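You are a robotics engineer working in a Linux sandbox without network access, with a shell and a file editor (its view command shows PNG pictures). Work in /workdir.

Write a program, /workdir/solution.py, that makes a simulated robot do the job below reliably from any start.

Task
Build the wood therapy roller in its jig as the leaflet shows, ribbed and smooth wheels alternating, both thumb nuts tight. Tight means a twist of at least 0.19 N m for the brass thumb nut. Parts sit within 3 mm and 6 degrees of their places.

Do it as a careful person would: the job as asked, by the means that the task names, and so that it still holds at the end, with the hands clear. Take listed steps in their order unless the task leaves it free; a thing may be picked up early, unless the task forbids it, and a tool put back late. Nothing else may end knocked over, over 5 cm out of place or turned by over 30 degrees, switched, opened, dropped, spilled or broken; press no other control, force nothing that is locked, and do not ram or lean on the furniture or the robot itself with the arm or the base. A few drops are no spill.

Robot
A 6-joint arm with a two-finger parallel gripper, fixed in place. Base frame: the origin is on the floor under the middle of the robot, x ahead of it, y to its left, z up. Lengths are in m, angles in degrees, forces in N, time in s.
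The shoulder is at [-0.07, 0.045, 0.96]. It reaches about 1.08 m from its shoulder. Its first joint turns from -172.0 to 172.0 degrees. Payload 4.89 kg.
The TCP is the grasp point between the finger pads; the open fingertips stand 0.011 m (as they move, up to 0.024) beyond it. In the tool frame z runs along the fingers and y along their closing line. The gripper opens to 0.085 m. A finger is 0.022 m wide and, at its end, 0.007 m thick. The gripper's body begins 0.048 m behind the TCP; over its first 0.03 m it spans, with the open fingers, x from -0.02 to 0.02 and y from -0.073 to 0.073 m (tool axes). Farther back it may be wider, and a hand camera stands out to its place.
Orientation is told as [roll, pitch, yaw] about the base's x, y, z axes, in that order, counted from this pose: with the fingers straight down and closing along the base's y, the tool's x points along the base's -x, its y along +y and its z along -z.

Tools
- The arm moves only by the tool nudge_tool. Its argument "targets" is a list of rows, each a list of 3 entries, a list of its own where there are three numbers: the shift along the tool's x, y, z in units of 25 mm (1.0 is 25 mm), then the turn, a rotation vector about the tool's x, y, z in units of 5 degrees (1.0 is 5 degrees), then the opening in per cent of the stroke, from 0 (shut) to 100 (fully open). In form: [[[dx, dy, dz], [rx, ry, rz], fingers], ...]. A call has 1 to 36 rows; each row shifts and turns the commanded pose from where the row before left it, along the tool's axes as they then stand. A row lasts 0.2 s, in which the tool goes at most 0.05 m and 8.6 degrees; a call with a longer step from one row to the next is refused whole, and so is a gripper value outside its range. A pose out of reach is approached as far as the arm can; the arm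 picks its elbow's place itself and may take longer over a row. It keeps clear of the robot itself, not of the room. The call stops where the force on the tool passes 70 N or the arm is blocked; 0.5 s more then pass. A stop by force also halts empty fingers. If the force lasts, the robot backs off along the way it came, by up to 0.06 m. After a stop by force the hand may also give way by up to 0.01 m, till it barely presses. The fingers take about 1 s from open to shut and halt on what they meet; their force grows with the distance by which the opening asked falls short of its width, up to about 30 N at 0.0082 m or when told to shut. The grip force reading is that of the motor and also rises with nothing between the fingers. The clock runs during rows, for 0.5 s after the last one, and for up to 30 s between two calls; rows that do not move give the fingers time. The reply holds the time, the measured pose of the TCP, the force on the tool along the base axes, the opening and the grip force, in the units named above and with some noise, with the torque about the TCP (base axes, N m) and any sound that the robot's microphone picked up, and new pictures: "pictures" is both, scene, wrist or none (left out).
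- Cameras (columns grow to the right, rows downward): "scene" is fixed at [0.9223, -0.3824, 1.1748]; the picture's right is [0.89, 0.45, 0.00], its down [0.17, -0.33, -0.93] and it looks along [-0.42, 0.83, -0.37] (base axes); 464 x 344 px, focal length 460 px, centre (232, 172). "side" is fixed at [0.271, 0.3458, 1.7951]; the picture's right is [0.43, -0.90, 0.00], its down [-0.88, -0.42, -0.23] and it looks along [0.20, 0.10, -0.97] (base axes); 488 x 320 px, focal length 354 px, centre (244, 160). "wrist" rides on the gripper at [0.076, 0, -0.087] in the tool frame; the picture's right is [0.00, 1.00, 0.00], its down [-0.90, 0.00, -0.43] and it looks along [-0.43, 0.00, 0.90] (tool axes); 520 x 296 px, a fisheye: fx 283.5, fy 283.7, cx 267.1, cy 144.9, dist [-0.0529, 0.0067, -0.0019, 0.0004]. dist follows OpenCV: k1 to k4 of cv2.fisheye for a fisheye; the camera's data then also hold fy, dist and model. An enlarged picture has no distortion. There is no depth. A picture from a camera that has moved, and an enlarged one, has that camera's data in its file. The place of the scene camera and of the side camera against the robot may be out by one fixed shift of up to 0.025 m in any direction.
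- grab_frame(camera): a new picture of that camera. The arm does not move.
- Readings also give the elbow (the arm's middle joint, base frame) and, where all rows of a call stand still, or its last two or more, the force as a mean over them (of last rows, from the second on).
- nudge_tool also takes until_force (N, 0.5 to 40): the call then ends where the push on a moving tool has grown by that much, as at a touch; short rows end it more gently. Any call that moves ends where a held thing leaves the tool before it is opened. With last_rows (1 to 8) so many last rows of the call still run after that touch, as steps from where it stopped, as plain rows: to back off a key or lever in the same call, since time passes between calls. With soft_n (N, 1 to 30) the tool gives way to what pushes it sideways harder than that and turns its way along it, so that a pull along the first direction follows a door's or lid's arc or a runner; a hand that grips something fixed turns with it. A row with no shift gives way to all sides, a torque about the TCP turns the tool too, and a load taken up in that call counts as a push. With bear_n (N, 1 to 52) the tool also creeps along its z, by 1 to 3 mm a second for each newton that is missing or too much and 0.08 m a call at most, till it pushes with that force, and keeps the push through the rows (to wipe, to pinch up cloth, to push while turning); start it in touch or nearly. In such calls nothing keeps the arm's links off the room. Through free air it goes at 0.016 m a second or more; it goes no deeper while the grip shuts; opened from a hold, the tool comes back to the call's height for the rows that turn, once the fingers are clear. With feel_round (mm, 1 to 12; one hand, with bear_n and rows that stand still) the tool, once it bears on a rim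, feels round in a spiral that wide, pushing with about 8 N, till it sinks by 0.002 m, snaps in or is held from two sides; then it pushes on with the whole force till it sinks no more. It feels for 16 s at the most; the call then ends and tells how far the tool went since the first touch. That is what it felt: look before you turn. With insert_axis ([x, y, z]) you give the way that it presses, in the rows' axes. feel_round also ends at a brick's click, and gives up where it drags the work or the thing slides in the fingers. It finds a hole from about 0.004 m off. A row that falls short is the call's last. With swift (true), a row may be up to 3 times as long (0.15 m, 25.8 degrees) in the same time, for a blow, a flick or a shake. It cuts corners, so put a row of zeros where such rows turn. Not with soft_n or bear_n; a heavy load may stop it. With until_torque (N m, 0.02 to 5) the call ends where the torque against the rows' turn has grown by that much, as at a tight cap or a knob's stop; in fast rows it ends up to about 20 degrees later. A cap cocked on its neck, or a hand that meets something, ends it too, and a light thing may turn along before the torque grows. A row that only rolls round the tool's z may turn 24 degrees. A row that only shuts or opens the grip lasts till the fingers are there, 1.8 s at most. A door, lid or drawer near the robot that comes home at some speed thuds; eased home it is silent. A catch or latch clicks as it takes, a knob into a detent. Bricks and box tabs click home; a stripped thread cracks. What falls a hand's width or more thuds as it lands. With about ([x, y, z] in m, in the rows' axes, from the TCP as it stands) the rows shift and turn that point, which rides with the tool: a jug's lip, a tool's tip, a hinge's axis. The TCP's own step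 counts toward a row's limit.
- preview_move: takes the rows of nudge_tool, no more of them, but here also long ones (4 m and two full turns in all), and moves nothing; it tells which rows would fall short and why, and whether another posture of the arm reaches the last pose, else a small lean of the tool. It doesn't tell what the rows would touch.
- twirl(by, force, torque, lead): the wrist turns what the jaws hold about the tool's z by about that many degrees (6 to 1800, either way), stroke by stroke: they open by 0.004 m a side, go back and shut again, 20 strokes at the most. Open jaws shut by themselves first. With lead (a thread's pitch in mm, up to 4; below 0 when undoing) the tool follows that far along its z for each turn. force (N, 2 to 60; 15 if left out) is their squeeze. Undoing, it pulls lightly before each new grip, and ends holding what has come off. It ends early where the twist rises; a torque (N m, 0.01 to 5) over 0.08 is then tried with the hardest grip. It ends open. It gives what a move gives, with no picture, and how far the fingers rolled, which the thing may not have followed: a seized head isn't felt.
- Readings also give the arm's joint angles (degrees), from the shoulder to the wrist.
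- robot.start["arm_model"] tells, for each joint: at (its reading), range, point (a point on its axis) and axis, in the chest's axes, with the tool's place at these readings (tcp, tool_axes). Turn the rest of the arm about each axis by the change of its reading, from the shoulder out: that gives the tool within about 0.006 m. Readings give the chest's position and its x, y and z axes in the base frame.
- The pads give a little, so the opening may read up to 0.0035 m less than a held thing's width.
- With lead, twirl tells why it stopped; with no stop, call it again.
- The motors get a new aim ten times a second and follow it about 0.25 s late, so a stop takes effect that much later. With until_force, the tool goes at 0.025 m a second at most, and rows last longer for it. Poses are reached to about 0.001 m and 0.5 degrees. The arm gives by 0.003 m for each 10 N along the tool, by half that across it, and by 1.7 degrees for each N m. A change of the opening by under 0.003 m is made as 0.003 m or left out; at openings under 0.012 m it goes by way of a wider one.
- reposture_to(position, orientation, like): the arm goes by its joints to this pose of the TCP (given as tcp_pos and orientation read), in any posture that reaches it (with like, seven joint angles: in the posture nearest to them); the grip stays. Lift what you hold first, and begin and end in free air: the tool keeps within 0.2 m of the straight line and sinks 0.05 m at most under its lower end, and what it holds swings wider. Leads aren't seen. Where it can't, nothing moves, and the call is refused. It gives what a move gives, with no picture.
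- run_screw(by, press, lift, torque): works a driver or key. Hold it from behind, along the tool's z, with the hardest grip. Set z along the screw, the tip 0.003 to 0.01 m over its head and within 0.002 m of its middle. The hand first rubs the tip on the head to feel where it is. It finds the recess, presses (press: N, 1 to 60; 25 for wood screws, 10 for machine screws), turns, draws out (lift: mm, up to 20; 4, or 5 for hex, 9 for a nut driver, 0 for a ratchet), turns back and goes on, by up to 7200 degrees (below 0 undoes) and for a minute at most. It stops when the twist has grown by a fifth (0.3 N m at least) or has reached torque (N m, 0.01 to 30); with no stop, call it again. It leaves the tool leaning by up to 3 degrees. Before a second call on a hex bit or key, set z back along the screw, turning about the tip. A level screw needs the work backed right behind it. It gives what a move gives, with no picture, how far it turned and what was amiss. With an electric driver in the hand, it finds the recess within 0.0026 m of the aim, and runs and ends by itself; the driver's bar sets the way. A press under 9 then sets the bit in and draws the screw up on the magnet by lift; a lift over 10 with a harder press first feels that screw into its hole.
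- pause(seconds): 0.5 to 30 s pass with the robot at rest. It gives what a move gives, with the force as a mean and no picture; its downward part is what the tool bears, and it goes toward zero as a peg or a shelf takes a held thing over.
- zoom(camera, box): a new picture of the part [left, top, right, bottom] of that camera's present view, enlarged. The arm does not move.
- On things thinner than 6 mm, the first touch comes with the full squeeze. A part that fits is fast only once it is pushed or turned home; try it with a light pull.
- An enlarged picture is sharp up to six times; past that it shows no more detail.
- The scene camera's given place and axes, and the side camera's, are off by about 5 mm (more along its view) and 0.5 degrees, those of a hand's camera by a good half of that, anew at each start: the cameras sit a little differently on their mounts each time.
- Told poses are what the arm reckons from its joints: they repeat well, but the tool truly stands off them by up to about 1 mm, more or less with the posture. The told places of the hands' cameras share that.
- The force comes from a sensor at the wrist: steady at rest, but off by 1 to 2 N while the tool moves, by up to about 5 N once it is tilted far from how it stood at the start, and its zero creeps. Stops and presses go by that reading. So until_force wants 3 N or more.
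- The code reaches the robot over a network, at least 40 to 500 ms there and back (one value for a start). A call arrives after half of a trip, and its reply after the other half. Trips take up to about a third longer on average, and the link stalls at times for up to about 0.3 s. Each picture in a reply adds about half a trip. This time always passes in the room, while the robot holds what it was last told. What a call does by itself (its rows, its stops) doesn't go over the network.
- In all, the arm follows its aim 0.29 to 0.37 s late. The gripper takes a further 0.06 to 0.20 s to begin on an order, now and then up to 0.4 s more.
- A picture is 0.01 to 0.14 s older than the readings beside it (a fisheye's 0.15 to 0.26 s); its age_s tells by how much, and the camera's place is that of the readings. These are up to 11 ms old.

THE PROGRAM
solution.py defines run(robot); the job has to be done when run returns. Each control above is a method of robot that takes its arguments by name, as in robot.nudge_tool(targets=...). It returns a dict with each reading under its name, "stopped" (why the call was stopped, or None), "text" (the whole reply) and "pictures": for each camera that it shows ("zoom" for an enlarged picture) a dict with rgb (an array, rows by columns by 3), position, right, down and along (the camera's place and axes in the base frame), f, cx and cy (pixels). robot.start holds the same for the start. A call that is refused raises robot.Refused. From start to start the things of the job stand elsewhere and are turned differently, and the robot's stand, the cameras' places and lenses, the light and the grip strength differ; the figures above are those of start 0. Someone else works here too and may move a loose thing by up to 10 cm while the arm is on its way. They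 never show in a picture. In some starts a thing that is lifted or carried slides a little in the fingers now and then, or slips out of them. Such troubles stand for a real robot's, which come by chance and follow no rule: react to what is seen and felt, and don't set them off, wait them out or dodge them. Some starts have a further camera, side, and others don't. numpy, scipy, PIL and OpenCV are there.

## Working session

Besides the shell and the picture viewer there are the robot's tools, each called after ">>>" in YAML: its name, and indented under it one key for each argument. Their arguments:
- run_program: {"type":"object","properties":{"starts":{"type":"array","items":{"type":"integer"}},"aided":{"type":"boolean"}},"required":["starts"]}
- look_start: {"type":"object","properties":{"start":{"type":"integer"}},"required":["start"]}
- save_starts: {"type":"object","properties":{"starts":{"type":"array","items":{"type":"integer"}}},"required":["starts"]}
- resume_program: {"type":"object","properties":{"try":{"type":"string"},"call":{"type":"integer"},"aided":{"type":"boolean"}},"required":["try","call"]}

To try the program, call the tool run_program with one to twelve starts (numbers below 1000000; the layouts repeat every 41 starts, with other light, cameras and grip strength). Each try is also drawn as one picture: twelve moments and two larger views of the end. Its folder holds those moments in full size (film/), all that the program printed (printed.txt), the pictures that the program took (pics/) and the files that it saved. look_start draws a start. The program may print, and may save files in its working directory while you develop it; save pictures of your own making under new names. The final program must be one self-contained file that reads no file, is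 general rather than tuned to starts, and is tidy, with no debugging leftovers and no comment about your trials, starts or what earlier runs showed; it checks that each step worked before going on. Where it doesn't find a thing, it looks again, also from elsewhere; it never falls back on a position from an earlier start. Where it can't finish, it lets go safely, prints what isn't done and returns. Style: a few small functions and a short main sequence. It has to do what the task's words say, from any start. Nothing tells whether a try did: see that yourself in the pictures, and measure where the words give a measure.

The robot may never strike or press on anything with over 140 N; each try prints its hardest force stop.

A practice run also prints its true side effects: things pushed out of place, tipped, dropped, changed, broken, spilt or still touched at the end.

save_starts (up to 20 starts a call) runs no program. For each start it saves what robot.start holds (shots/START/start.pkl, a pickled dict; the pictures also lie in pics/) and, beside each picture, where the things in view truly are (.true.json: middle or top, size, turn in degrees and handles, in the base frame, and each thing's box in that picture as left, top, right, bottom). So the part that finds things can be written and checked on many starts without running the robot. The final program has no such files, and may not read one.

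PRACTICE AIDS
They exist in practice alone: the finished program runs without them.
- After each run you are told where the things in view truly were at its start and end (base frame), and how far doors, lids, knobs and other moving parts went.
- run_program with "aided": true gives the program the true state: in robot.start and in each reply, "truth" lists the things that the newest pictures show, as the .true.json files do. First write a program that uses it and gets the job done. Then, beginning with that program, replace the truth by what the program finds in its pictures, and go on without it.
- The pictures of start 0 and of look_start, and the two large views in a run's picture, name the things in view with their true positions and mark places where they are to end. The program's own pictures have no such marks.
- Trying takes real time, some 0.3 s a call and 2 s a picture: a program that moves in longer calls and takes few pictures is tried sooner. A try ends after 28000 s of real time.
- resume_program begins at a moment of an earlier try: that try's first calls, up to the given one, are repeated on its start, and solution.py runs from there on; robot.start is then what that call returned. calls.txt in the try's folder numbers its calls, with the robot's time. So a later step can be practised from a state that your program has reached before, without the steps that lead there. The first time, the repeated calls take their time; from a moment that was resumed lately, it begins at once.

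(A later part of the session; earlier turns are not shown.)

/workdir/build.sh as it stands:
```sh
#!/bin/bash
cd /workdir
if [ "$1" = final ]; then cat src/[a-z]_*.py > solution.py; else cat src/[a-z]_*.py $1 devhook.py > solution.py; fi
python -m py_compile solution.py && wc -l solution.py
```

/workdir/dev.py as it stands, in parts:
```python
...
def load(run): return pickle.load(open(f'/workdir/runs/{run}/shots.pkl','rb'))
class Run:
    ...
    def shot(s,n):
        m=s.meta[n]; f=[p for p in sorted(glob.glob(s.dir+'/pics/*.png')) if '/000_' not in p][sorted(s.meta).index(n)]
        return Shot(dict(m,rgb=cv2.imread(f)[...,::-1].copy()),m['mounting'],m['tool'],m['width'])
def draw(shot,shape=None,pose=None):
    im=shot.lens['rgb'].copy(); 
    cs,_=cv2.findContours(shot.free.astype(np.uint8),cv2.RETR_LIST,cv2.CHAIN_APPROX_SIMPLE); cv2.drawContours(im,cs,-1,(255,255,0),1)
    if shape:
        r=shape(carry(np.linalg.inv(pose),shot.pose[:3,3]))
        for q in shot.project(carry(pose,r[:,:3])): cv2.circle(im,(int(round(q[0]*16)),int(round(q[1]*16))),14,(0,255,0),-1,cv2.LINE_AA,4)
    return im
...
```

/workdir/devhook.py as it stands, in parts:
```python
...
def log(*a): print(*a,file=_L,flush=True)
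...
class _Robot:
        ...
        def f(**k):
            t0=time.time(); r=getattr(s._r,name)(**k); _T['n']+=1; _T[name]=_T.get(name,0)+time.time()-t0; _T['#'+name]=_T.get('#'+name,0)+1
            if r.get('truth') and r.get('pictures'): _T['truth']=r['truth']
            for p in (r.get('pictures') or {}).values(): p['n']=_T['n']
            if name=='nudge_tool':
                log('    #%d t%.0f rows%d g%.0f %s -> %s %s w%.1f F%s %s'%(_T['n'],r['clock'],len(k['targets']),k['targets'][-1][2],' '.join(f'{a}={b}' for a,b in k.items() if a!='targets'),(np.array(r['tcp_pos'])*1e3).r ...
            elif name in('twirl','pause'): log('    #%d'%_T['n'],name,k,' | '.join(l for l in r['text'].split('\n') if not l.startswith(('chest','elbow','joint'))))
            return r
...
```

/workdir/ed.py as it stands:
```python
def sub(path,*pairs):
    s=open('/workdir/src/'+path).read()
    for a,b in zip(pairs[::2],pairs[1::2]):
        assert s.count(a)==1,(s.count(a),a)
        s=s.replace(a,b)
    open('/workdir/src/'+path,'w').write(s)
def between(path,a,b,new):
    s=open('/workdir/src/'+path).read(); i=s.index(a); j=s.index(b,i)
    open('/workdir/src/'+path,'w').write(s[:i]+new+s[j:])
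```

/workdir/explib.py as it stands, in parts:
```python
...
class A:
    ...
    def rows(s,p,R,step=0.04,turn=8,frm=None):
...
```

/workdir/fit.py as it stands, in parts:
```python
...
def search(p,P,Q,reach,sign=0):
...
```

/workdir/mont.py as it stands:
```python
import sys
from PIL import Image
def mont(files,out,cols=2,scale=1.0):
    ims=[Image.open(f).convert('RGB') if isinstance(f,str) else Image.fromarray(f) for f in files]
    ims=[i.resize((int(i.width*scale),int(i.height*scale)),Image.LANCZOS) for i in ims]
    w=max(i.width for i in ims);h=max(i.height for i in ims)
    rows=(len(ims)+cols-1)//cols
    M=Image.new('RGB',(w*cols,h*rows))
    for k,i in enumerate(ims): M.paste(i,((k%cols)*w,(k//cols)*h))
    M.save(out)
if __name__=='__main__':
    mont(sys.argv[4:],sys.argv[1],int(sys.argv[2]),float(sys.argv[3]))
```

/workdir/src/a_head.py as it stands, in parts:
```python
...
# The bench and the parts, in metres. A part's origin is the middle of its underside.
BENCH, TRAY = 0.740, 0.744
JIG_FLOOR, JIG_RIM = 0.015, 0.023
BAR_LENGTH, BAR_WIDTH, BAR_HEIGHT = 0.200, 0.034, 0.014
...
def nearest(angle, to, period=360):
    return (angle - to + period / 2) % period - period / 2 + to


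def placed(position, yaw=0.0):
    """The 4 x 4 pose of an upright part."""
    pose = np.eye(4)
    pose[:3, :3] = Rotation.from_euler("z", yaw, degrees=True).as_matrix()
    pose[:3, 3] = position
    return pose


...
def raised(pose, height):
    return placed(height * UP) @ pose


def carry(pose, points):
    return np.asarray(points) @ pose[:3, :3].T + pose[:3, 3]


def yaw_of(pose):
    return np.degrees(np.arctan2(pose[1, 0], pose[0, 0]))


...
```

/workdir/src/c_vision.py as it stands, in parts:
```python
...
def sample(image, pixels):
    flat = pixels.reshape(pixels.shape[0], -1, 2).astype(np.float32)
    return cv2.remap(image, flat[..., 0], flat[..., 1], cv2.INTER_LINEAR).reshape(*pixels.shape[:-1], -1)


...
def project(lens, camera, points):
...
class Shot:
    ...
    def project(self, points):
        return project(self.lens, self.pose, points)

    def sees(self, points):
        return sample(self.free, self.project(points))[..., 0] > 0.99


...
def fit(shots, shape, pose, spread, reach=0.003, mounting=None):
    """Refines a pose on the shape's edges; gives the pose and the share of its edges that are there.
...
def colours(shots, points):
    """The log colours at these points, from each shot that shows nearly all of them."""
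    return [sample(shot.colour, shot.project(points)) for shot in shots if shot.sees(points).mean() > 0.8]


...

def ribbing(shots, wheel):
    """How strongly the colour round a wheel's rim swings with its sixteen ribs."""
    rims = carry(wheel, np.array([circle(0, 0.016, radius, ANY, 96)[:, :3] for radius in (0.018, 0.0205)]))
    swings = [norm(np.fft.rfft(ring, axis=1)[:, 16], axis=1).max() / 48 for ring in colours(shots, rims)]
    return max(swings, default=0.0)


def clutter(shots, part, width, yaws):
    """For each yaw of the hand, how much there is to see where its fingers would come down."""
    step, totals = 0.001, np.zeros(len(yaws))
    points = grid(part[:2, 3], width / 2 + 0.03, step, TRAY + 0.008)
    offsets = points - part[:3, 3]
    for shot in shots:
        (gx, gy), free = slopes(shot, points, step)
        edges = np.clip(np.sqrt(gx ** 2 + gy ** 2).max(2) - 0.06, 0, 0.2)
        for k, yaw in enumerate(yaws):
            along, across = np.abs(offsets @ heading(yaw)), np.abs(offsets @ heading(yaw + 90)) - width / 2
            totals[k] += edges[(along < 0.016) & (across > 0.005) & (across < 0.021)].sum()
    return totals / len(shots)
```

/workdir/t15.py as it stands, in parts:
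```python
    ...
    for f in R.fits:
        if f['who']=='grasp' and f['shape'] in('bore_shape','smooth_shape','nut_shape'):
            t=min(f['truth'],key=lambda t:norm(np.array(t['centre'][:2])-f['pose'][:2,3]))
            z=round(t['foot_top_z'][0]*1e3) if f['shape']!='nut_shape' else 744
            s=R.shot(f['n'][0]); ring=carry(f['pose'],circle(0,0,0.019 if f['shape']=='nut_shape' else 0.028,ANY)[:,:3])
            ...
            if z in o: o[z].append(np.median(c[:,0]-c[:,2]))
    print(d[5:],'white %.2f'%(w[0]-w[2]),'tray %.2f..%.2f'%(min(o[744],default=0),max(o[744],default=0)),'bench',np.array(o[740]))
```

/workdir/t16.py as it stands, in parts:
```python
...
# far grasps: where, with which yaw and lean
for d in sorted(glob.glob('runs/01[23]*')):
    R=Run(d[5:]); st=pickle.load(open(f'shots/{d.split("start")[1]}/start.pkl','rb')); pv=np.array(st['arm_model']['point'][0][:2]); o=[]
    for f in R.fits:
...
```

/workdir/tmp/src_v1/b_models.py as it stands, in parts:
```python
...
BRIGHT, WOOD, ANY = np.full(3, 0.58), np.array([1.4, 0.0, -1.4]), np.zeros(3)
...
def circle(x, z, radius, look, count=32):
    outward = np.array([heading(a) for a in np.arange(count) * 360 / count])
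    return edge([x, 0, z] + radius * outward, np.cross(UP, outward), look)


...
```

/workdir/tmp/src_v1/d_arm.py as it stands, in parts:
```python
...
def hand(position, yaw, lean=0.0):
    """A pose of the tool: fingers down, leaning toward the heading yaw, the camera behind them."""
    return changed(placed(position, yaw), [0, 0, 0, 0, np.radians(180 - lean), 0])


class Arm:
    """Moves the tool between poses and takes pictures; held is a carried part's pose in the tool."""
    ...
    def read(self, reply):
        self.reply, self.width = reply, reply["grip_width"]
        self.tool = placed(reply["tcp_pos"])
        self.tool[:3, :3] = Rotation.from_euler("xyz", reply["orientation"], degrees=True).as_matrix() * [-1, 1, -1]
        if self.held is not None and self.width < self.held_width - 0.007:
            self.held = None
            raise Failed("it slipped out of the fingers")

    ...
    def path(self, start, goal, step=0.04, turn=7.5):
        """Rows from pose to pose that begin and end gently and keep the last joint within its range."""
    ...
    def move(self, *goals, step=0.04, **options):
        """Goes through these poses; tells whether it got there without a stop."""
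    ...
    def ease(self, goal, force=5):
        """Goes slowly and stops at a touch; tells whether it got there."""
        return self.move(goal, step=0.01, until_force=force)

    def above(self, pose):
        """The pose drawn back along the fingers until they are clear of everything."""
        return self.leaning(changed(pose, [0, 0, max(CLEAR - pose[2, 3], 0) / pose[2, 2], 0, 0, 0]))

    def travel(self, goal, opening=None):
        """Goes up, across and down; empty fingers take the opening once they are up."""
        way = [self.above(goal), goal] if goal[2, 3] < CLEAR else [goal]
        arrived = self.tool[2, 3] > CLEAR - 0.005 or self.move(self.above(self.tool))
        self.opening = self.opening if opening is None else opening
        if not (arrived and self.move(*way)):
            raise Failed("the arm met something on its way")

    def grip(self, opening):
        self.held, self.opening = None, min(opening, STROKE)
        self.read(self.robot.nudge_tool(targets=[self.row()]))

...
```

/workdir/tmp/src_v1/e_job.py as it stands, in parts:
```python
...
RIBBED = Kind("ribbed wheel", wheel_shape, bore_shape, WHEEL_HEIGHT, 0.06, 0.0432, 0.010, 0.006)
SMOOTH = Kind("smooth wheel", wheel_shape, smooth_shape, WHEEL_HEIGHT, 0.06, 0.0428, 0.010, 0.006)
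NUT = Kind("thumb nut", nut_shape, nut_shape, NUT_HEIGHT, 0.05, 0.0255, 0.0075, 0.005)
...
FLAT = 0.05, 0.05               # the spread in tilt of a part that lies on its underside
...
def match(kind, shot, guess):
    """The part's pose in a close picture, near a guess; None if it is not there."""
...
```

View /workdir/tmp/a.png

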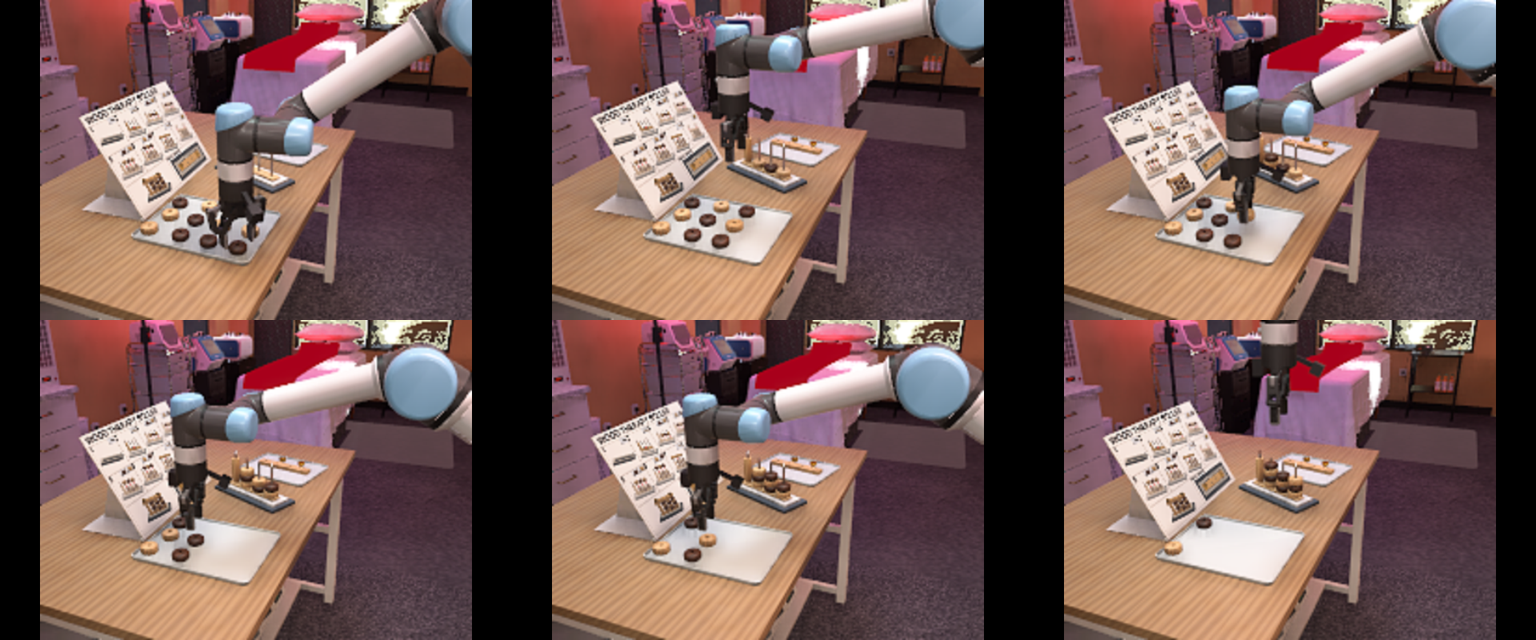

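```bash
cd /workdir && sed -n '318,336p' runs/013_start13/calls.txt | cut -c1-200; cat x2.py | head -40
```

```text
318 514.5 s grab_frame
319 515.0 s preview_move
320 521.1 s nudge_tool
321 521.5 s zoom
322 524.3 s nudge_tool
323 526.1 s nudge_tool
324 532.1 s nudge_tool
325 532.4 s zoom
326 534.5 s nudge_tool
327 534.8 s preview_move
328 537.5 s nudge_tool
329 541.9 s nudge_tool
330 544.1 s nudge_tool
331 545.6 s nudge_tool
332 548.0 s nudge_tool
333 548.3 s preview_move
334 550.6 s nudge_tool
335 550.9 s zoom
336 551.4 s preview_move

def run(robot):
    if 'wrist' not in robot.start.get('pictures',{}):
        robot.start=dict(robot.start,pictures=robot.grab_frame(camera='wrist')['pictures'],arm_model={'point':[[0.06,0,0]]})
    cell=Cell(robot); arm=cell.arm; arm.mounting[:]=[-0.0025040788397169855, -0.0008934190708439246, 0.002639628188178946, -0.005511603936379438, -0.000891289181802613, -0.005092770696928582]; cell.jig=np.array([[0.9840483241848532, -0.17790131195195874, 0.00013738542055670333, 0.6023769985907529], [0.17790131090032188, 0.9840483337633923, 1.9935857204157833e-05, 0.46461122583461334], [-0.00013874050933371338, 4.8231995426894984e-06, 0.9999999903639039, 0.7400000317598255], [0.0, 0.0, 0.0, 1.0]]); cell.frame=np.array([[-0.9845226986307264, 0.17523975121825736, 0.0024668753181101483, 0.6019137543065922], [-0.17524453258721331, -0.9845231505358281, -0.0018761282729487664, 0.4653611684183732], [0.0020999236083597958, -0.002279397282334069, 0.9999951973229012, 0.7547123156037243], [0.0, 0.0, 0.0, 1.0]])

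    arm.opening=0.04
    stud=cell.frame@placed([ROD_X[3],0,0]); az=arm.azimuth(stud)
    sh=[arm.view(carry(stud,[0,0,0.121]),0.03,az+t,angle=18) for t in (-90,0,90)]
    for k in ([0],[1],[2],[0,2],[0,1,2]): p,q=fit([sh[i] for i in k],stud_shape,stud,(2,2,0.3 if len(k)==1 else 2,*FLAT,0.01),0.0015)
    survey(cell); fetch(cell,NUT)
    target=facing_out(arm,placed(carry(p,[0,0,0.121]),yaw_of(cell.frame)))
    arm.travel(raised(target,0.02)@inv(arm.held)); measure_held(arm,NUT,(4,4,0.2,*FLAT,0.01))
    def rel(): return (carry(inv(target),(arm.tool@arm.held)[:3,3])*1e3).round(1)
    for off,feel in (((0,0),0),((0.001,0),0),((0,-0.001),0),((-0.0016,0),0),((0,0.0016),0),((0.0025,0),1),((0,-0.0025),1)):
        t=target@placed([*off,0])
        arm.ease(raised(t,0.006)@inv(arm.held)); arm.ease(raised(t,0.002)@inv(arm.held)); a=rel()
        arm.ease(raised(t,-0.011)@inv(arm.held),5); log('OFF',off,a,rel())
        if feel:
            arm.read(robot.nudge_tool(targets=[arm.row()]*10,bear_n=6,feel_round=3)); log('FEEL',rel(),arm.reply['text'][-400:])
        arm.move(raised(arm.tool,0.014),step=0.01)
    arm.ease(raised(target,0.002)@inv(arm.held)); arm.ease(raised(target,-0.011)@inv(arm.held),5); arm.grip(0.04); arm.move(arm.above(arm.tool))
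    # breakaway torque of the first nut
    t=hand(carry(cell.frame,[ROD_X[0],0,0.1085+0.027]),10); arm.travel(raised(t,0.02)); arm.ease(t); arm.grip(0)
    for i in range(8):
        arm.read(robot.nudge_tool(targets=[arm.row(turn=(0,0,1.5)),arm.row(),arm.row()])); log('TW',arm.reply['orientation'],arm.reply['wrist_torque'],arm.reply['text'].count('heard'))
    arm.grip(0.04); log(arm.reply['wrist_torque']); arm.move(arm.above(arm.tool))
    # is the jig loose
    t=hand(carry(cell.jig,[0.0,-0.09,0.03]),yaw_of(cell.jig)+90); t[2,3]=0.77
    arm.travel(raised(t,0.03),0.0); arm.ease(t); arm.ease(placed(0.045*heading(yaw_of(cell.jig)+90))@t,15); robot.pause(seconds=1); arm.ease(t); arm.move(arm.above(arm.tool))
```

```bash
cd /workdir && cat > x3.py <<'E'

def run(robot):
    robot.start=dict(robot.start,pictures=robot.grab_frame(camera='wrist')['pictures'],arm_model={'point':[[0.06,0,0]]})
    arm=Arm(robot)
    def show(tag):
        r=robot.grab_frame(camera='scene')
        log(tag,arm.reply.get('joint_angles'),[(t['name'][:6],np.round(np.array(t['centre'])*1e3).astype(int).tolist(),round(t['tilt'])) for t in r['truth'] if 'wheel' in t['name'] and t['centre'][2]<0.85 and t['centre'][1]>0.58])
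    show('start'); arm.opening=0.057
    arm.travel(hand([.539,.8243,.82],130.2,30)); show('above')
    arm.ease(hand([.539,.8243,.7844],130.2,30)); show('15')
    arm.ease(hand([.539,.8243,.7689],130.2,30)); show('0')
    arm.grip(0); show('grip'); log(arm.reply['text'])
    arm.move(raised(arm.tool,0.03),step=0.015); show('lift')
    arm.move(arm.above(arm.tool)); show('back')
    arm.travel(hand([.5286,.7076,.799],56.8,30)); show('over')
E
./build.sh x3.py
```

```text
1003 solution.py
```

>>> resume_program:
  try: "013_start13"
  call: 319
  aided: true

```text
start 13: the program ran to its end; ended at 546 s after 18 calls; force stops 0; side effects: wr wheel is still touched; picture: runs/014_start13/film.png
truly, at the start (base frame, m): roller jig middle [0.734, 0.468, 0.751], turned -159.0 degrees; roller frame middle [0.872, 0.33, 0.805], turned 32.0 degrees; side bar middle [0.907, 0.275, 0.751], turned 32.0 degrees; ribbed pale wheel middle [0.476, 0.66, 0.754], turned -45.0 degrees; smooth dark wheel middle [0.371, 0.66, 0.754], turned -45.0 degrees; ribbed pale wheel middle [0.537, 0.827, 0.754], turned 126.0 degrees; smooth dark wheel middle [0.528, 0.712, 0.754], turned -45.0 degrees; ribbed pale wheel middle [0.476, 0.555, 0.754], turned -45.0 degrees; smooth dark wheel middle [0.632, 0.725, 0.754], turned 12.0 degrees; ribbed pale wheel middle [0.424, 0.607, 0.754], turned -45.0 degrees; smooth dark wheel middle [0.476, 0.764, 0.754], turned -45.0 degrees; ribbed pale wheel middle [0.581, 0.66, 0.754], turned -45.0 degrees; smooth dark wheel middle [0.424, 0.712, 0.754], turned -45.0 degrees; ribbed pale wheel middle [0.581, 0.764, 0.754], turned -45.0 degrees; smooth dark wheel middle [0.528, 0.607, 0.754], turned -45.0 degrees; brass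 thumb nut middle [0.903, 0.206, 0.751], turned -58.0 degrees
truly, at the end (base frame, m): roller jig middle [0.734, 0.468, 0.751], turned -159.0 degrees; roller frame middle [0.733, 0.468, 0.816], turned -159.0 degrees; side bar middle [0.907, 0.275, 0.751], turned 32.0 degrees; ribbed pale wheel middle [0.709, 0.458, 0.799], turned -84.0 degrees; smooth dark wheel middle [0.709, 0.458, 0.779], turned -26.0 degrees; ribbed pale wheel middle [0.531, 0.713, 0.779], turned 58.0 degrees; smooth dark wheel middle [0.709, 0.459, 0.819], turned -81.0 degrees; ribbed pale wheel middle [0.757, 0.478, 0.779], turned -109.0 degrees; smooth dark wheel middle [0.716, 0.684, 0.75], turned 38.0 degrees; ribbed pale wheel middle [0.661, 0.44, 0.779], turned -90.0 degrees; smooth dark wheel middle [0.757, 0.478, 0.839], turned -5.0 degrees; ribbed pale wheel middle [0.757, 0.478, 0.819], turned -6.0 degrees; smooth dark wheel middle [0.66, 0.44, 0.799], turned -11.0 degrees; ribbed pale wheel middle [0.66, 0.439, 0.819], turned -42.0 degrees; smooth dark wheel middle [0.757, 0.478, 0.799], turned -10.0 degrees; brass thumb nut middle [0.903, 0.206, 0.751], turned -58.0 degrees
```

```bash
cd /workdir && cut -c1-260 runs/014_start13/log.txt; python - <<'E'
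import cv2,glob,sys
sys.path.insert(0,'/workdir')
from mont import mont
fs=[f for f in sorted(glob.glob('/workdir/runs/014_start13/pics/*scene.png')) if '/000_' not in f]
print(fs)
mont([cv2.imread(f)[...,::-1] for f in fs[1:7]],'/workdir/tmp/a.png',3,1)
E
```

```text
start None [('ribbed', [537, 827, 754], 0), ('smooth', [632, 725, 754], 0)]
    #4 t523 rows27 g67  -> [537.9 824.3 821.8] [0.2, -30.1, 130.3] w57.1 F[-0.4, -0.6, 1.2] 
above None [('ribbed', [537, 827, 754], 0), ('smooth', [632, 725, 754], 0)]
    #6 t526 rows6 g67 until_force=5 -> [539.4 824.4 784.4] [0.1, -30.1, 130.2] w57.1 F[-0.6, -0.4, 1.2] 
15 None [('ribbed', [537, 827, 754], 0), ('smooth', [632, 725, 754], 0)]
    #8 t528 rows4 g67 until_force=5 -> [539.1 824.1 769.1] [-0.4, -29.9, 130.2] w57.1 F[-0.4, -0.2, 1.2] 
0 None [('ribbed', [537, 827, 754], 0), ('smooth', [632, 725, 754], 0)]
    #10 t534 rows1 g0  -> [539.1 824.1 769.7] [-0.4, -29.7, 130.7] w46.1 F[1.6, -1.2, 3.9] 
grip None [('ribbed', [535, 826, 754], 0), ('smooth', [628, 724, 754], 0)]
clock: 534.5
tcp_pos: [0.5391, 0.8241, 0.7697]
orientation: [-0.4, -29.7, 130.7]
force: [1.6, -1.2, 3.9]
mean force: [1.58, -1.22, 3.19]
wrist_torque: [0.04, -0.21, 0.12]
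grip_width: 0.0461
gripper_force: 20.0
joint angles: [44.4, 81.6, 0.0, 15.3, 99.5, 60.5, -85.5]
elbow: [0.3549, 0.299, 1.022]
joints allow a turn about the tool's z of: [260.0, -90.0]
chest position: [-0.0001, -0.0002, 0.96]
chest axes: [[1.0, 0.0, 0.0], [0.0, 1.0, 0.0001], [0.0, -0.0001, 1.0]]
    #12 t537 rows5 g0  -> [538.6 824.3 798.2] [-0.3, -29.7, 130.3] w45.2 F[-0.4, 0.0, -0.5] 
lift None [('ribbed', [534, 827, 782], 1), ('smooth', [615, 717, 779], 5)]
    #15 t540 rows6 g0  -> [583.2 770.  920. ] [-0.4, -29.8, 130.2] w43.5 F[-0.3, -0.1, 0.7] 
back None [('smooth', [716, 684, 750], 180)]
    #17 t545 rows17 g0  -> [528.2 707.8 799.6] [0.4, -30.1, 56.5] w43.5 F[0.7, -0.3, 0.5] 
over None [('ribbed', [531, 713, 779], 13), ('smooth', [716, 684, 750], 180)]
{'n': 18, 'grab_frame': 6, '#grab_frame': 9, 'preview_move': 1, '#preview_move': 2, 'nudge_tool': 27, '#nudge_tool': 7} cpu 0.720825797 real 34.29076075553894
['/workdir/runs/014_start13/pics/365_scene.png', '/workdir/runs/014_start13/pics/368_scene.png', '/workdir/runs/014_start13/pics/370_scene.png', '/workdir/runs/014_start13/pics/372_scene.png', '/workdir/runs/014_start13/pics/374_scene.png', '/workdir/runs/014_start13/pics/376_scene.png', '/workdir/runs/014_start13/pics/379_scene.png', '/workdir/runs/014_start13/pics/381_scene.png']
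```

View /workdir/tmp/a.png

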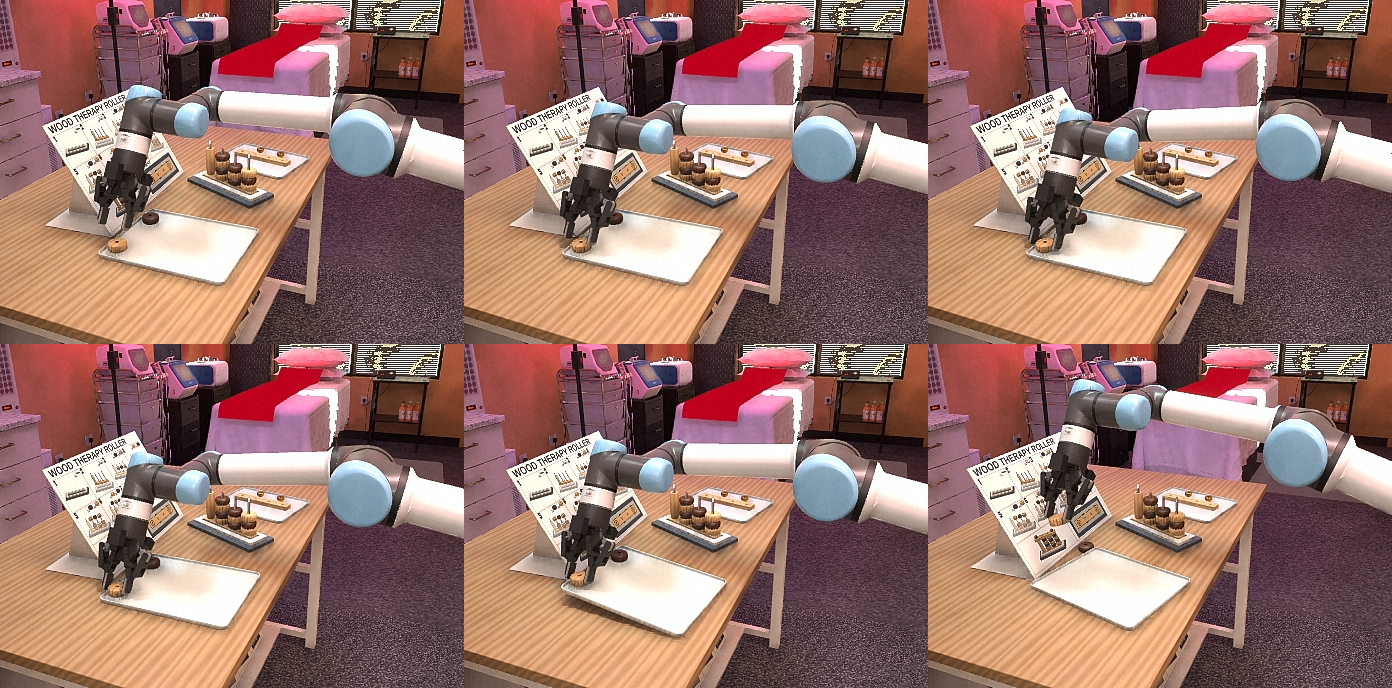

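```bash
cd /workdir && cat > t18.py <<'E'
import re,glob,collections,numpy as np
W=collections.defaultdict(list)
for d in sorted(glob.glob('runs/01[123]*')):
    L=open(d+'/log.txt').read().split('\n'); kind=None
    for i,l in enumerate(L):
        m=re.search(r'fit grasp (\w+)_shape',l)
        if m: kind=m[1]
        m=re.search(r'rows1 g0 .* w([\d.]+) F\[(.*?)\]',l)
        if m and kind:
            nxt=[re.search(r' w([\d.]+) F',x) for x in L[i+1:i+6]]; nxt=[float(x[1]) for x in nxt if x]
            W[kind].append((float(m[1]),eval(m[2])[2],nxt[0] if nxt else 0,d[5:],re.search(r'#\d+',l)[0]))
for k,v in W.items():
    w=np.array([x[0] for x in v]); f=np.array([x[1] for x in v])
    print(k,len(v),np.percentile(w,[0,2,10,50,90,98,100]).round(1),np.percentile(f,[0,10,50,90,100]).round(1))
    print('   ',[x for x in v if abs(x[0]-np.median(w))>0.8 or x[1]>3])
E
python t18.py; cat > t19.py <<'E'
from dev import *
R=Run('013_start13'); 
ns=[f['n'] for f in R.fits if f['who']=='grasp' and f['n'][1]==321][0]
mont([draw(R.shot(n)) for n in ns],'tmp/a.png',2,1)
E
python t19.py
```

```text
frame 22 [59.9 59.9 59.9 60.  60.1 60.1 60.1] [-0.9 -0.1  1.   2.   3. ]
    []
bore 153 [34.  34.  41.2 42.8 44.  44.1 46.1] [-1.3 -0.2  0.4  1.8  8.4]
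    [(44.0, 0.3, 44.0, '011_start0', '#42'), (40.7, 0.3, 40.7, '011_start0', '#159'), (41.2, 0.5, 41.2, '011_start0', '#217'), (34.0, 5.5, 55.6, '011_start0', '#323'), (34.0, 6.4, 55.6, '011_start0', '#339'), (34.0, 8.4, 55.6, '011_start0', '#355'), (34.0, 5.7, 55.6, '011_start0', '#371'), (34.0, 6.6, 55.6, '011_start0', '#387'), (34.0, 5.1, 55.6, '011_start0', '#403'), (44.1, 0.2, 44.1, '011_start10', '#46'), (41.3, 0.6, 41.3, '011_start10', '#67'), (41.3, 0.3, 41.3, '011_start10', '#127'), (41.0, -0.2, 41.0, '011_start10', '#231'), (41.0, 0.8, 41.0, '011_start10', '#300'), (41.0, 3.4, 41.0, '011_start10', '#372'), (41.0, 0.2, 41.0, '011_start10', '#444'), (44.0, 1.2, 44.0, '011_start3', '#48'), (41.2, 0.7, 41.2, '011_start3', '#68'), (40.8, 1.9, 40.8, '011_start3', '#92'), (41.2, 1.4, 41.2, '011_start3', '#128'), (41.2, 1.2, 41.2, '011_start3', '#176'), (43.6, 0.8, 43.6, '011_start3', '#285'), (43.6, 3.1, 43.6, '011_start5', '#42'), (43.6, -0.3, 43.6, '011_start5', '#66'), (41.2, 0.2, 41.2, '011_start5', '#110'), (41.2, 0.1, 41.2, '011_start5', '#158'), (40.9, 0.4, 40.9, '011_start5', '#186'), (41.9, 0.2, 41.9, '011_start5', '#207'), (41.9, 0.7, 41.9, '011_start5', '#255'), (41.9, 0.3, 41.9, '011_start5', '#303'), (41.6, -0.4, 41.6, '011_start5', '#351'), (41.6, -0.2, 41.6, '011_start5', '#400'), (41.6, -0.4, 41.6, '011_start5', '#448'), (44.0, -0.1, 44.0, '012_start0', '#61'), (44.0, 0.2, 44.0, '012_start0', '#255'), (44.0, 0.6, 44.0, '012_start1', '#43'), (43.6, 0.5, 43.6, '012_start1', '#81'), (43.6, 0.7, 43.6, '012_start1', '#119'), (43.6, 0.5, 43.6, '012_start1', '#244'), (44.1, 0.4, 44.1, '012_start10', '#53'), (44.1, 0.9, 44.1, '012_start10', '#134'), (43.7, 0.1, 43.7, '012_start10', '#173'), (44.1, 0.6, 44.1, '012_start10', '#299'), (43.7, 0.4, 43.7, '012_start2',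 '#43'), (44.1, 0.1, 44.1, '012_start2', '#81'), (43.7, -0.4, 43.7, '012_start2', '#158'), (43.7, -0.2, 43.7, '012_start2', '#197'), (43.7, -0.4, 43.7, '012_start2', '#244'), (44.0, 1.2, 44.0, '012_start3', '#69'), (43.6, 1.5, 43.6, '012_start3', '#206'), (43.6, 1.0, 43.6, '012_start3', '#319'), (43.6, 0.5, 43.6, '012_start4', '#57'), (41.8, 0.7, 41.8, '012_start4', '#95'), (41.8, 0.1, 41.8, '012_start4', '#133'), (43.6, 0.4, 43.6, '012_start4', '#185'), (43.9, 0.3, 43.9, '012_start4', '#226'), (43.6, 0.0, 43.6, '012_start5', '#57'), (41.9, -0.1, 41.9, '012_start5', '#95'), (41.9, 0.7, 41.9, '012_start5', '#133'), (43.9, 0.4, 43.9, '012_start5', '#270'), (44.1, 0.0, 44.1, '012_start7', '#56'), (44.1, 0.6, 44.1, '012_start7', '#170'), (43.7, 0.4, 43.7, '012_start7', '#251'), (44.0, 0.1, 44.0, '013_start0', '#42'), (44.0, -0.2, 44.0, '013_start0', '#234'), (44.1, 0.3, 44.1, '013_start10', '#46'), (44.1, 0.3, 44.1, '013_start10', '#134'), (43.7, 0.2, 43.7, '013_start10', '#171'), (43.7, 0.1, 43.7, '013_start10', '#216'), (41.7, -0.3, 41.7, '013_start10', '#293'), (44.1, 0.0, 44.1, '013_start13', '#46'), (46.1, 4.9, 45.2, '013_start13', '#324'), (44.0, 1.5, 44.0, '013_start3', '#45'), (43.6, 1.2, 43.6, '013_start3', '#202'), (41.6, 6.9, 41.6, '013_start3', '#259'), (41.6, 0.5, 41.6, '013_start3', '#344'), (43.7, 7.9, 43.7, '013_start6', '#56'), (44.0, -0.3, 44.0, '013_start6', '#203'), (43.7, -0.1, 43.7, '013_start6', '#353'), (43.7, 0.1, 43.7, '013_start6', '#368'), (44.0, -0.8, 44.0, '013_start8', '#62'), (41.6, -0.2, 41.6, '013_start8', '#98'), (44.0, -0.3, 44.0, '013_start8', '#187'), (43.6, -0.6, 43.6, '013_start8', '#272'), (44.0, 0.3, 44.0, '013_start9', '#46'), (41.7, 1.1, 41.7, '013_start9', '#171'), (43.5, 3.2, 43.5, '013_start9', '#331')]
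bar 50 [33.8 33.8 33.8 34.  34.  34.  34. ] [-1.4 -0.1  0.7  1.5  2.4]
    []
smooth 97 [20.  40.7 40.7 42.4 42.8 44.  44.1] [-1.1 -0.1  0.5  1.2  6.3]
    [(41.2, 0.1, 41.2, '012_start0', '#118'), (40.7, 1.0, 40.7, '012_start0', '#194'), (40.7, 0.3, 40.7, '012_start0', '#233'), (40.7, 0.4, 40.7, '012_start0', '#306'), (40.8, 0.8, 40.8, '012_start1', '#176'), (40.8, 0.8, 40.8, '012_start1', '#221'), (44.1, 3.2, 44.1, '012_start10', '#72'), (41.3, 1.0, 41.3, '012_start10', '#340'), (41.0, 0.2, 41.0, '012_start10', '#356'), (42.8, 6.3, 42.8, '012_start2', '#62'), (40.7, 0.4, 40.7, '012_start2', '#177'), (41.2, -0.6, 41.2, '012_start2', '#268'), (42.4, 4.1, 42.4, '012_start3', '#88'), (40.8, 0.7, 40.8, '012_start3', '#179'), (41.2, 0.3, 41.2, '012_start3', '#231'), (40.7, 0.2, 40.7, '012_start4', '#152'), (40.7, 0.2, 40.7, '012_start4', '#204'), (40.7, 0.3, 40.7, '012_start4', '#246'), (40.9, 0.7, 40.9, '012_start5', '#201'), (41.2, 0.2, 41.2, '012_start5', '#295'), (40.7, 1.0, 40.7, '012_start7', '#151'), (40.7, 0.4, 40.7, '012_start7', '#228'), (40.7, 0.9, 40.7, '012_start7', '#272'), (40.7, 0.5, 40.7, '013_start0', '#100'), (40.7, 0.5, 40.7, '013_start0', '#176'), (40.7, 2.9, 40.7, '013_start0', '#213'), (44.1, 0.6, 44.1, '013_start10', '#64'), (41.0, -0.2, 41.0, '013_start10', '#240'), (41.3, 1.3, 41.3, '013_start10', '#333'), (41.3, 0.5, 41.3, '013_start10', '#349'), (20.0, 3.8, 32.8, '013_start13', '#380'), (40.8, 0.5, 40.8, '013_start3', '#135'), (40.8, 1.2, 40.8, '013_start3', '#175'), (41.2, 2.0, 41.2, '013_start3', '#431'), (40.9, 0.1, 40.9, '013_start6', '#182'), (44.0, 2.8, 44.0, '013_start6', '#223'), (42.4, 3.8, 42.4, '013_start8', '#80'), (41.2, -0.1, 41.2, '013_start8', '#116'), (40.8, 0.3, 40.8, '013_start9', '#189'), (41.1, 0.4, 41.1, '013_start9', '#231')]
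nut 19 [24.8 24.8 24.8 24.9 26.  26.1 26.1] [-0.8 -0.6  0.3  0.6  2.4]
    [(25.7, 0.4, 25.7, '013_start10', '#400'), (26.1, 0.4, 26.1, '013_start10', '#451'), (26.1, -0.1, 26.1, '013_start10', '#467'), (26.0, 2.4, 26.0, '013_start3', '#512'), (26.0, 1.0, 26.0, '013_start3', '#530')]
```

View /workdir/tmp/a.png

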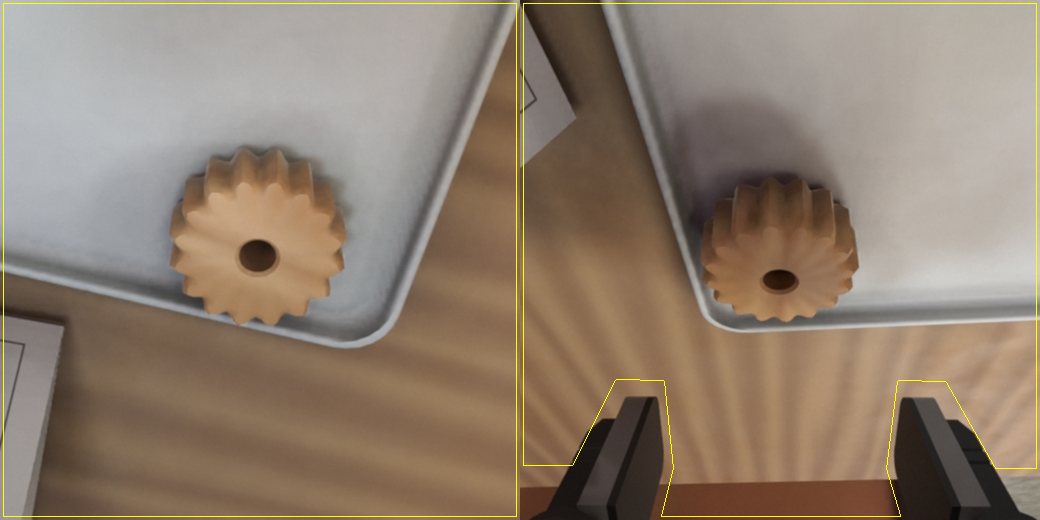

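```bash
cd /workdir && cat > t20.py <<'E'
import re,glob,sys
for d in sorted(glob.glob('runs/'+sys.argv[1]+'*')):
    L=open(d+'/log.txt').read().split('\n'); step=''
    for i,l in enumerate(L):
        if re.match('(seat|thread|lay|fit_nut)',l): step=l
        m=re.search(r'#(\d+) t(\d+) rows(\d+) g0 (\S*) ?-> (\[.*?\]) \[.*?\] w([\d.]+)',l)
        if m and m[3]=='1': w0=float(m[6]); t0=int(m[2]); p0=m[5]
        elif m and (float(m[6])<w0-7 or 'held thing' in l):
            nxt=[re.search(r'true .*',x)[0] for x in L[i:i+120] if 'fit grasp' in x and 'true' in x]
            print(d[5:],step,'#'+m[1],'dt',int(m[2])-t0,'from',p0,'at',m[5],m[4],'thud' if 'thud' in l else '',nxt[:1]); w0=0
E
python t20.py 01[123] | sed 's/  */ /g'
```

```text
012_start0 seat_frame #23 dt 3 from [748.1 259.8 841.6] at [747.8 260.4 870.1] ['true roller frame d=[0.7 0.4] dz=0.7 yaw42 tilt0']
012_start0 thread_wheel 0 1 #70 dt 16 from [370.8 520.4 770.4] at [664. 457.4 842. ] until_force=6 ['true smooth dark wheel d=[1. 1.1] dz=1.2 yaw-45 tilt0']
012_start1 lay_bar #462 dt 4 from [903.6 212.3 770.8] at [903.6 212.6 919.5] thud ['true side bar d=[-0.1 -0.8] dz=0.3 yaw39 tilt0']
012_start3 seat_frame #27 dt 3 from [877.4 279.6 841.3] at [877.1 279.5 920.4] ['true roller frame d=[-0.8 -0.3] dz=0.5 yaw53 tilt0']
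013_start1 seat_frame #25 dt 8 from [884.8 198.6 841.6] at [709.8 357.5 889. ] []
013_start8 fit_nut 0 #408 dt 2 from [786.3 166.9 768.7] at [786.4 167.1 799.5] ['true brass thumb nut d=[-0.6 -0.3] dz=-0.0 yaw-63 tilt0']
013_start9 thread_wheel 1 3 #138 dt 2 from [353.4 711.9 769.4] at [353.6 712.3 799.3] ['true smooth dark wheel d=[-0. 0.6] dz=0.1 yaw-42 tilt0']
```

```bash
cd /workdir && cp -r src tmp/src_v2 && python - <<'E'
from ed import *
sub('a_head.py',"BENCH, TRAY = 0.740, 0.744\n","BENCH, TRAY, TRAY_RIM = 0.740, 0.744, 0.752\n")
sub('c_vision.py',"TRAY + 0.008)","TRAY_RIM)",
'''def ribbing(shots, wheel):''','''def warmth(colour):
    """How far red outweighs blue: much on wood, hardly on the trays and on the jig's rim."""
    return colour[..., 0] - colour[..., 2]


def ribbing(shots, wheel):''',
'''    def sees(self, points):''','''    def colour_at(self, points):
        return sample(self.colour, self.project(points))

    def sees(self, points):''',
"[sample(shot.colour, shot.project(points)) for shot in shots if","[shot.colour_at(points) for shot in shots if")
open('src/c_vision.py','a').write('''

def overhang(shot, part, yaws, near, far, wooden):
    """For each yaw of the hand, how much of the ground between near and far on each finger's side
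    is unlike that under the part: off the tray for a part on it, off the bare bench for one on that."""
    patch = [[x, y, 0] for x in np.linspace(-0.013, 0.013, 9) for y in np.linspace(near, far, 9)]
    points = np.array([[carry(placed([*part[:2, 3], TRAY_RIM], yaw + side), patch) for side in (0, 180)] for yaw in yaws])
    unlike = (warmth(shot.colour_at(points)) > wooden) != (part[2, 3] < (BENCH + TRAY) / 2)
    return ((unlike & shot.sees(points)).mean(2) ** 2).sum(1)
''')
E
cat > t21.py <<'E'
from dev import *
import sys
ims=[]
for d in sorted(glob.glob('runs/01[23]*')):
    R=Run(d[5:]); o={740:[],744:[]}; st=pickle.load(open(f'shots/{d.split("start")[1]}/start.pkl','rb')); pv=np.array(st['arm_model']['point'][0][:2])
    j=R.fits[0]; S=[R.shot(n) for n in j['n'][-3:]]
    rim=carry(j['pose'],[[x,y,JIG_RIM] for x in np.linspace(-.1,.1,21) for y in(-.027,.027)])
    w=np.median(np.concatenate([warmth(s.colour_at(rim[s.sees(rim)])) for s in S]))
    out=[]
    for f in R.fits:
        if f['who']=='grasp' and f['shape'] in('bore_shape','smooth_shape','nut_shape'):
            t=min(f['truth'],key=lambda t:norm(np.array(t['centre'][:2])-f['pose'][:2,3]))
            z=round(t['foot_top_z'][0]*1e3) if f['shape']!='nut_shape' else 744
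            if z not in o: continue
            kind={'bore_shape':RIBBED,'smooth_shape':SMOOTH,'nut_shape':NUT}[f['shape']]
            s=R.shot(f['n'][0]); p=f['prior'].copy()
            o[z].append(np.median(warmth(s.colour_at(carry(p,circle(0,kind.middle/2,kind.width/2+0.008,ANY)[:,:3]))))-w)
            p[2,3]=z/1e3; p,_=fit([s],kind.shape,p,(3,3,.1,*FLAT,.01))
            az=np.degrees(np.arctan2(*(p[:2,3]-pv)[::-1])); r=norm(p[:2,3]-pv); yaws=az+np.arange(-90,91,10); h=kind.width/2
            near=overhang(s,p,yaws,h+.005,h+.016,w+.16); wide=overhang(s,p,yaws,h+.016,h+.04,w+.16)
            cost=clutter([s],p,kind.width,yaws)+np.abs(yaws-az)*(0.01 if r<.9 else .1)+60*near+(z==740)*20*wide
            k=cost.argmin(); oldy=yaw_of(R.meta[f['n'][1]]['tool'])+180
            if z==740 or near[k]>0.03 or near[np.abs(nearest(yaws-oldy,0)).argmin()]>0.03:
                im=s.lens['rgb'].copy()
                for y,c in((oldy,(255,0,0)),(yaws[k],(0,255,0))):
                    for sd in(0,180):
                        q=s.project(carry(placed([*p[:2,3],.752],y+sd),[[-.011,h+.007,0],[.011,h+.007,0],[.011,h+.014,0],[-.011,h+.014,0]]))
                        cv2.polylines(im,[q.astype(np.int32)],True,c,3)
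                cv2.putText(im,'%s r%d dy%d n%.2f'%(d[5:].replace('start',''),r*1e3,yaws[k]-az,near[k]),(5,35),0,1.1,(255,255,0),2); ims.append(cv2.resize(im,(520,520)))
    print(d[5:],'tray %.2f..%.2f'%(min(o[744],default=0),max(o[744],default=0)),'bench',np.array(o[740]))
print(len(ims)); mont(ims,'tmp/a.png',7,0.4)
E
python t21.py
```

```text
012_start0 tray -0.05..0.01 bench [0.35]
012_start1 tray -0.03..0.03 bench [0.29]
012_start10 tray -0.07..0.01 bench [0.26]
012_start2 tray -0.02..0.02 bench [0.34 0.35]
012_start3 tray -0.04..0.01 bench []
012_start4 tray -0.14..-0.04 bench [0.3]
012_start5 tray -0.10..-0.01 bench []
012_start7 tray -0.06..-0.02 bench [0.3  0.24]
013_start0 tray -0.10..-0.00 bench [0.35]
013_start1 tray 0.00..0.00 bench []
013_start10 tray -0.12..0.01 bench [0.26]
013_start13 tray -0.06..-0.02 bench []
013_start3 tray -0.11..0.01 bench [0.34 0.34]
013_start6 tray -0.07..0.02 bench [0.26 0.27]
013_start8 tray -0.11..-0.02 bench [0.26 0.32 0.33]
013_start9 tray -0.09..-0.04 bench []
24
```

View /workdir/tmp/a.png

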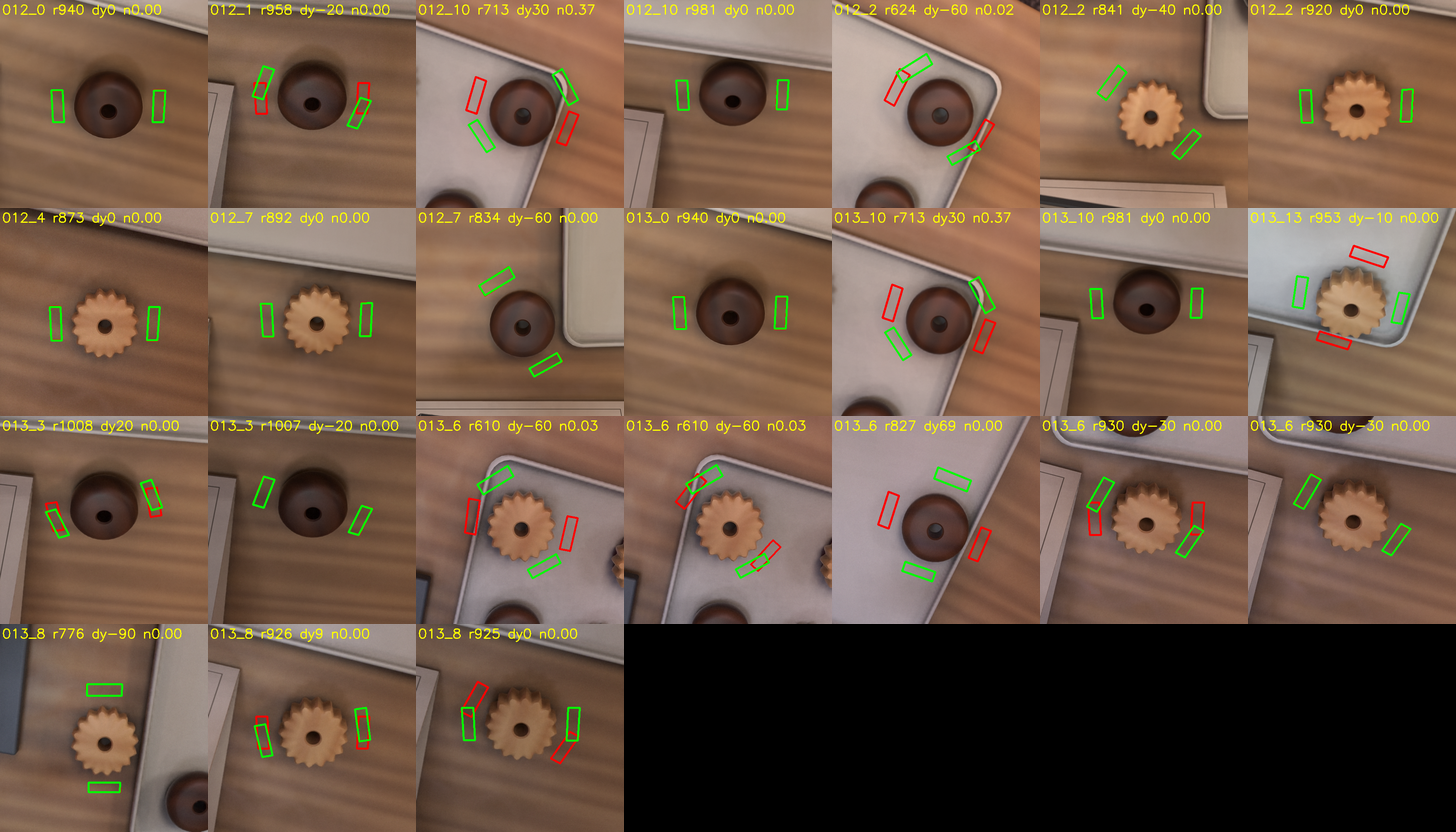

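```bash
cd /workdir && python - <<'E'
from ed import *
s=open('src/c_vision.py').read(); s=s[:s.index('\n\ndef overhang')]
s+='''

def off_ground(shots, part, yaws, span, height, wooden):
    """For each yaw of the hand, how much of the room on its fingers' sides is not seen to be over the
    ground that the part lies on, be that the tray or the bench. span is counted from the part's middle."""
    patch = [[x, y, 0] for x in np.linspace(-0.013, 0.013, 9) for y in np.linspace(*span, 9)]
    points = np.array([[carry(placed([*part[:2, 3], height], yaw + side), patch) for side in (0, 180)] for yaw in yaws])
    on_bench = part[2, 3] < (BENCH + TRAY) / 2
    seen = np.array([shot.sees(points) for shot in shots])
    alike = np.array([(warmth(shot.colour_at(points)) > wooden) == on_bench for shot in shots])
    return ((seen.any(0) & ~(seen & alike).any(0)).mean(2) ** 2).sum(1)
'''
open('src/c_vision.py','w').write(s)
s=open('t21.py').read()
s=s.replace("near=overhang(s,p,yaws,h+.005,h+.016,w+.16); wide=overhang(s,p,yaws,h+.016,h+.04,w+.16)","V=[R.shot(n) for n in j['n'][:4]]; near=off_ground([s],p,yaws,(h+.005,h+.016),.752,w+.135); wide=off_ground(V,p,yaws,(.04,.08),.78,w+.135)\n            if z==740: print('   ',d[5:],round(r*1e3),(wide*100).astype(int))")
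s=s.replace("(z==740)*20*wide","(z==740)*30*wide").replace("if z==740 or near[k]>0.03 or near[np.abs(nearest(yaws-oldy,0)).argmin()]>0.03:","if z==740:").replace("    print(d[5:],'tray","    0 and print(d[5:],'tray")
open('t21.py','w').write(s)
E
python t21.py
```

```text
    012_start0 940 [0 0 0 0 0 0 0 0 0 0 0 0 0 0 0 0 0 0 0]
    012_start1 959 [ 0  0  0  0  0  0  0  8 23 32 38 41 28  8  0  0  0  0  0]
    012_start10 982 [ 0  6 19 20  4  0  0  0  2  9 13 15 13 13 25 23  7  0  0]
    012_start2 841 [100 100 100  60  14   0   0   0   0   0   0  13  63  87  75  41  38  64 100]
    012_start2 920 [0 0 0 0 0 0 0 0 0 0 0 0 0 0 0 0 0 0 0]
    012_start4 874 [0 0 0 0 0 0 0 0 0 0 0 0 0 0 0 0 0 0 0]
    012_start7 893 [ 7  9 14  8  0  0  0  0  0  0  0  0  0  2 12 24 23 11  7]
    012_start7 835 [ 68  76  79  68  47  16   1   0   0  14  51  97 103 105  92  78  61  53  68]
    013_start0 940 [0 0 0 0 0 0 0 0 0 0 0 0 0 0 0 0 0 0 0]
    013_start10 982 [ 0  3 16 20  4  0  0  0  2 10 14 19 13 13 23 22  6  0  0]
    013_start3 1008 [ 0  0  0  0  0  1 15 41 54 60 60 51 33 13  1  0  0  0  0]
    013_start3 1008 [ 0  0  0  0  0  1 14 38 53 60 56 49 33 12  1  0  0  0  0]
    013_start6 931 [ 0  0  0  0  0  4 24 41 53 60 53 39 23  6  0  0  1  1  0]
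    013_start6 931 [ 0  0  0  0  0  4 24 39 53 60 53 41 23  6  0  0  1  1  0]
    013_start8 777 [ 0  0  0  3  8  4  0  1  1 19 60 97 97 85 62 22  2  1  0]
    013_start8 926 [ 0  0  0  0  0 10 28 41 44 46 39 28 12  1  0  0  0  0  0]
    013_start8 926 [ 0  0  0  0  0  9 28 41 44 46 39 26 12  1  0  0  0  0  0]
17
```

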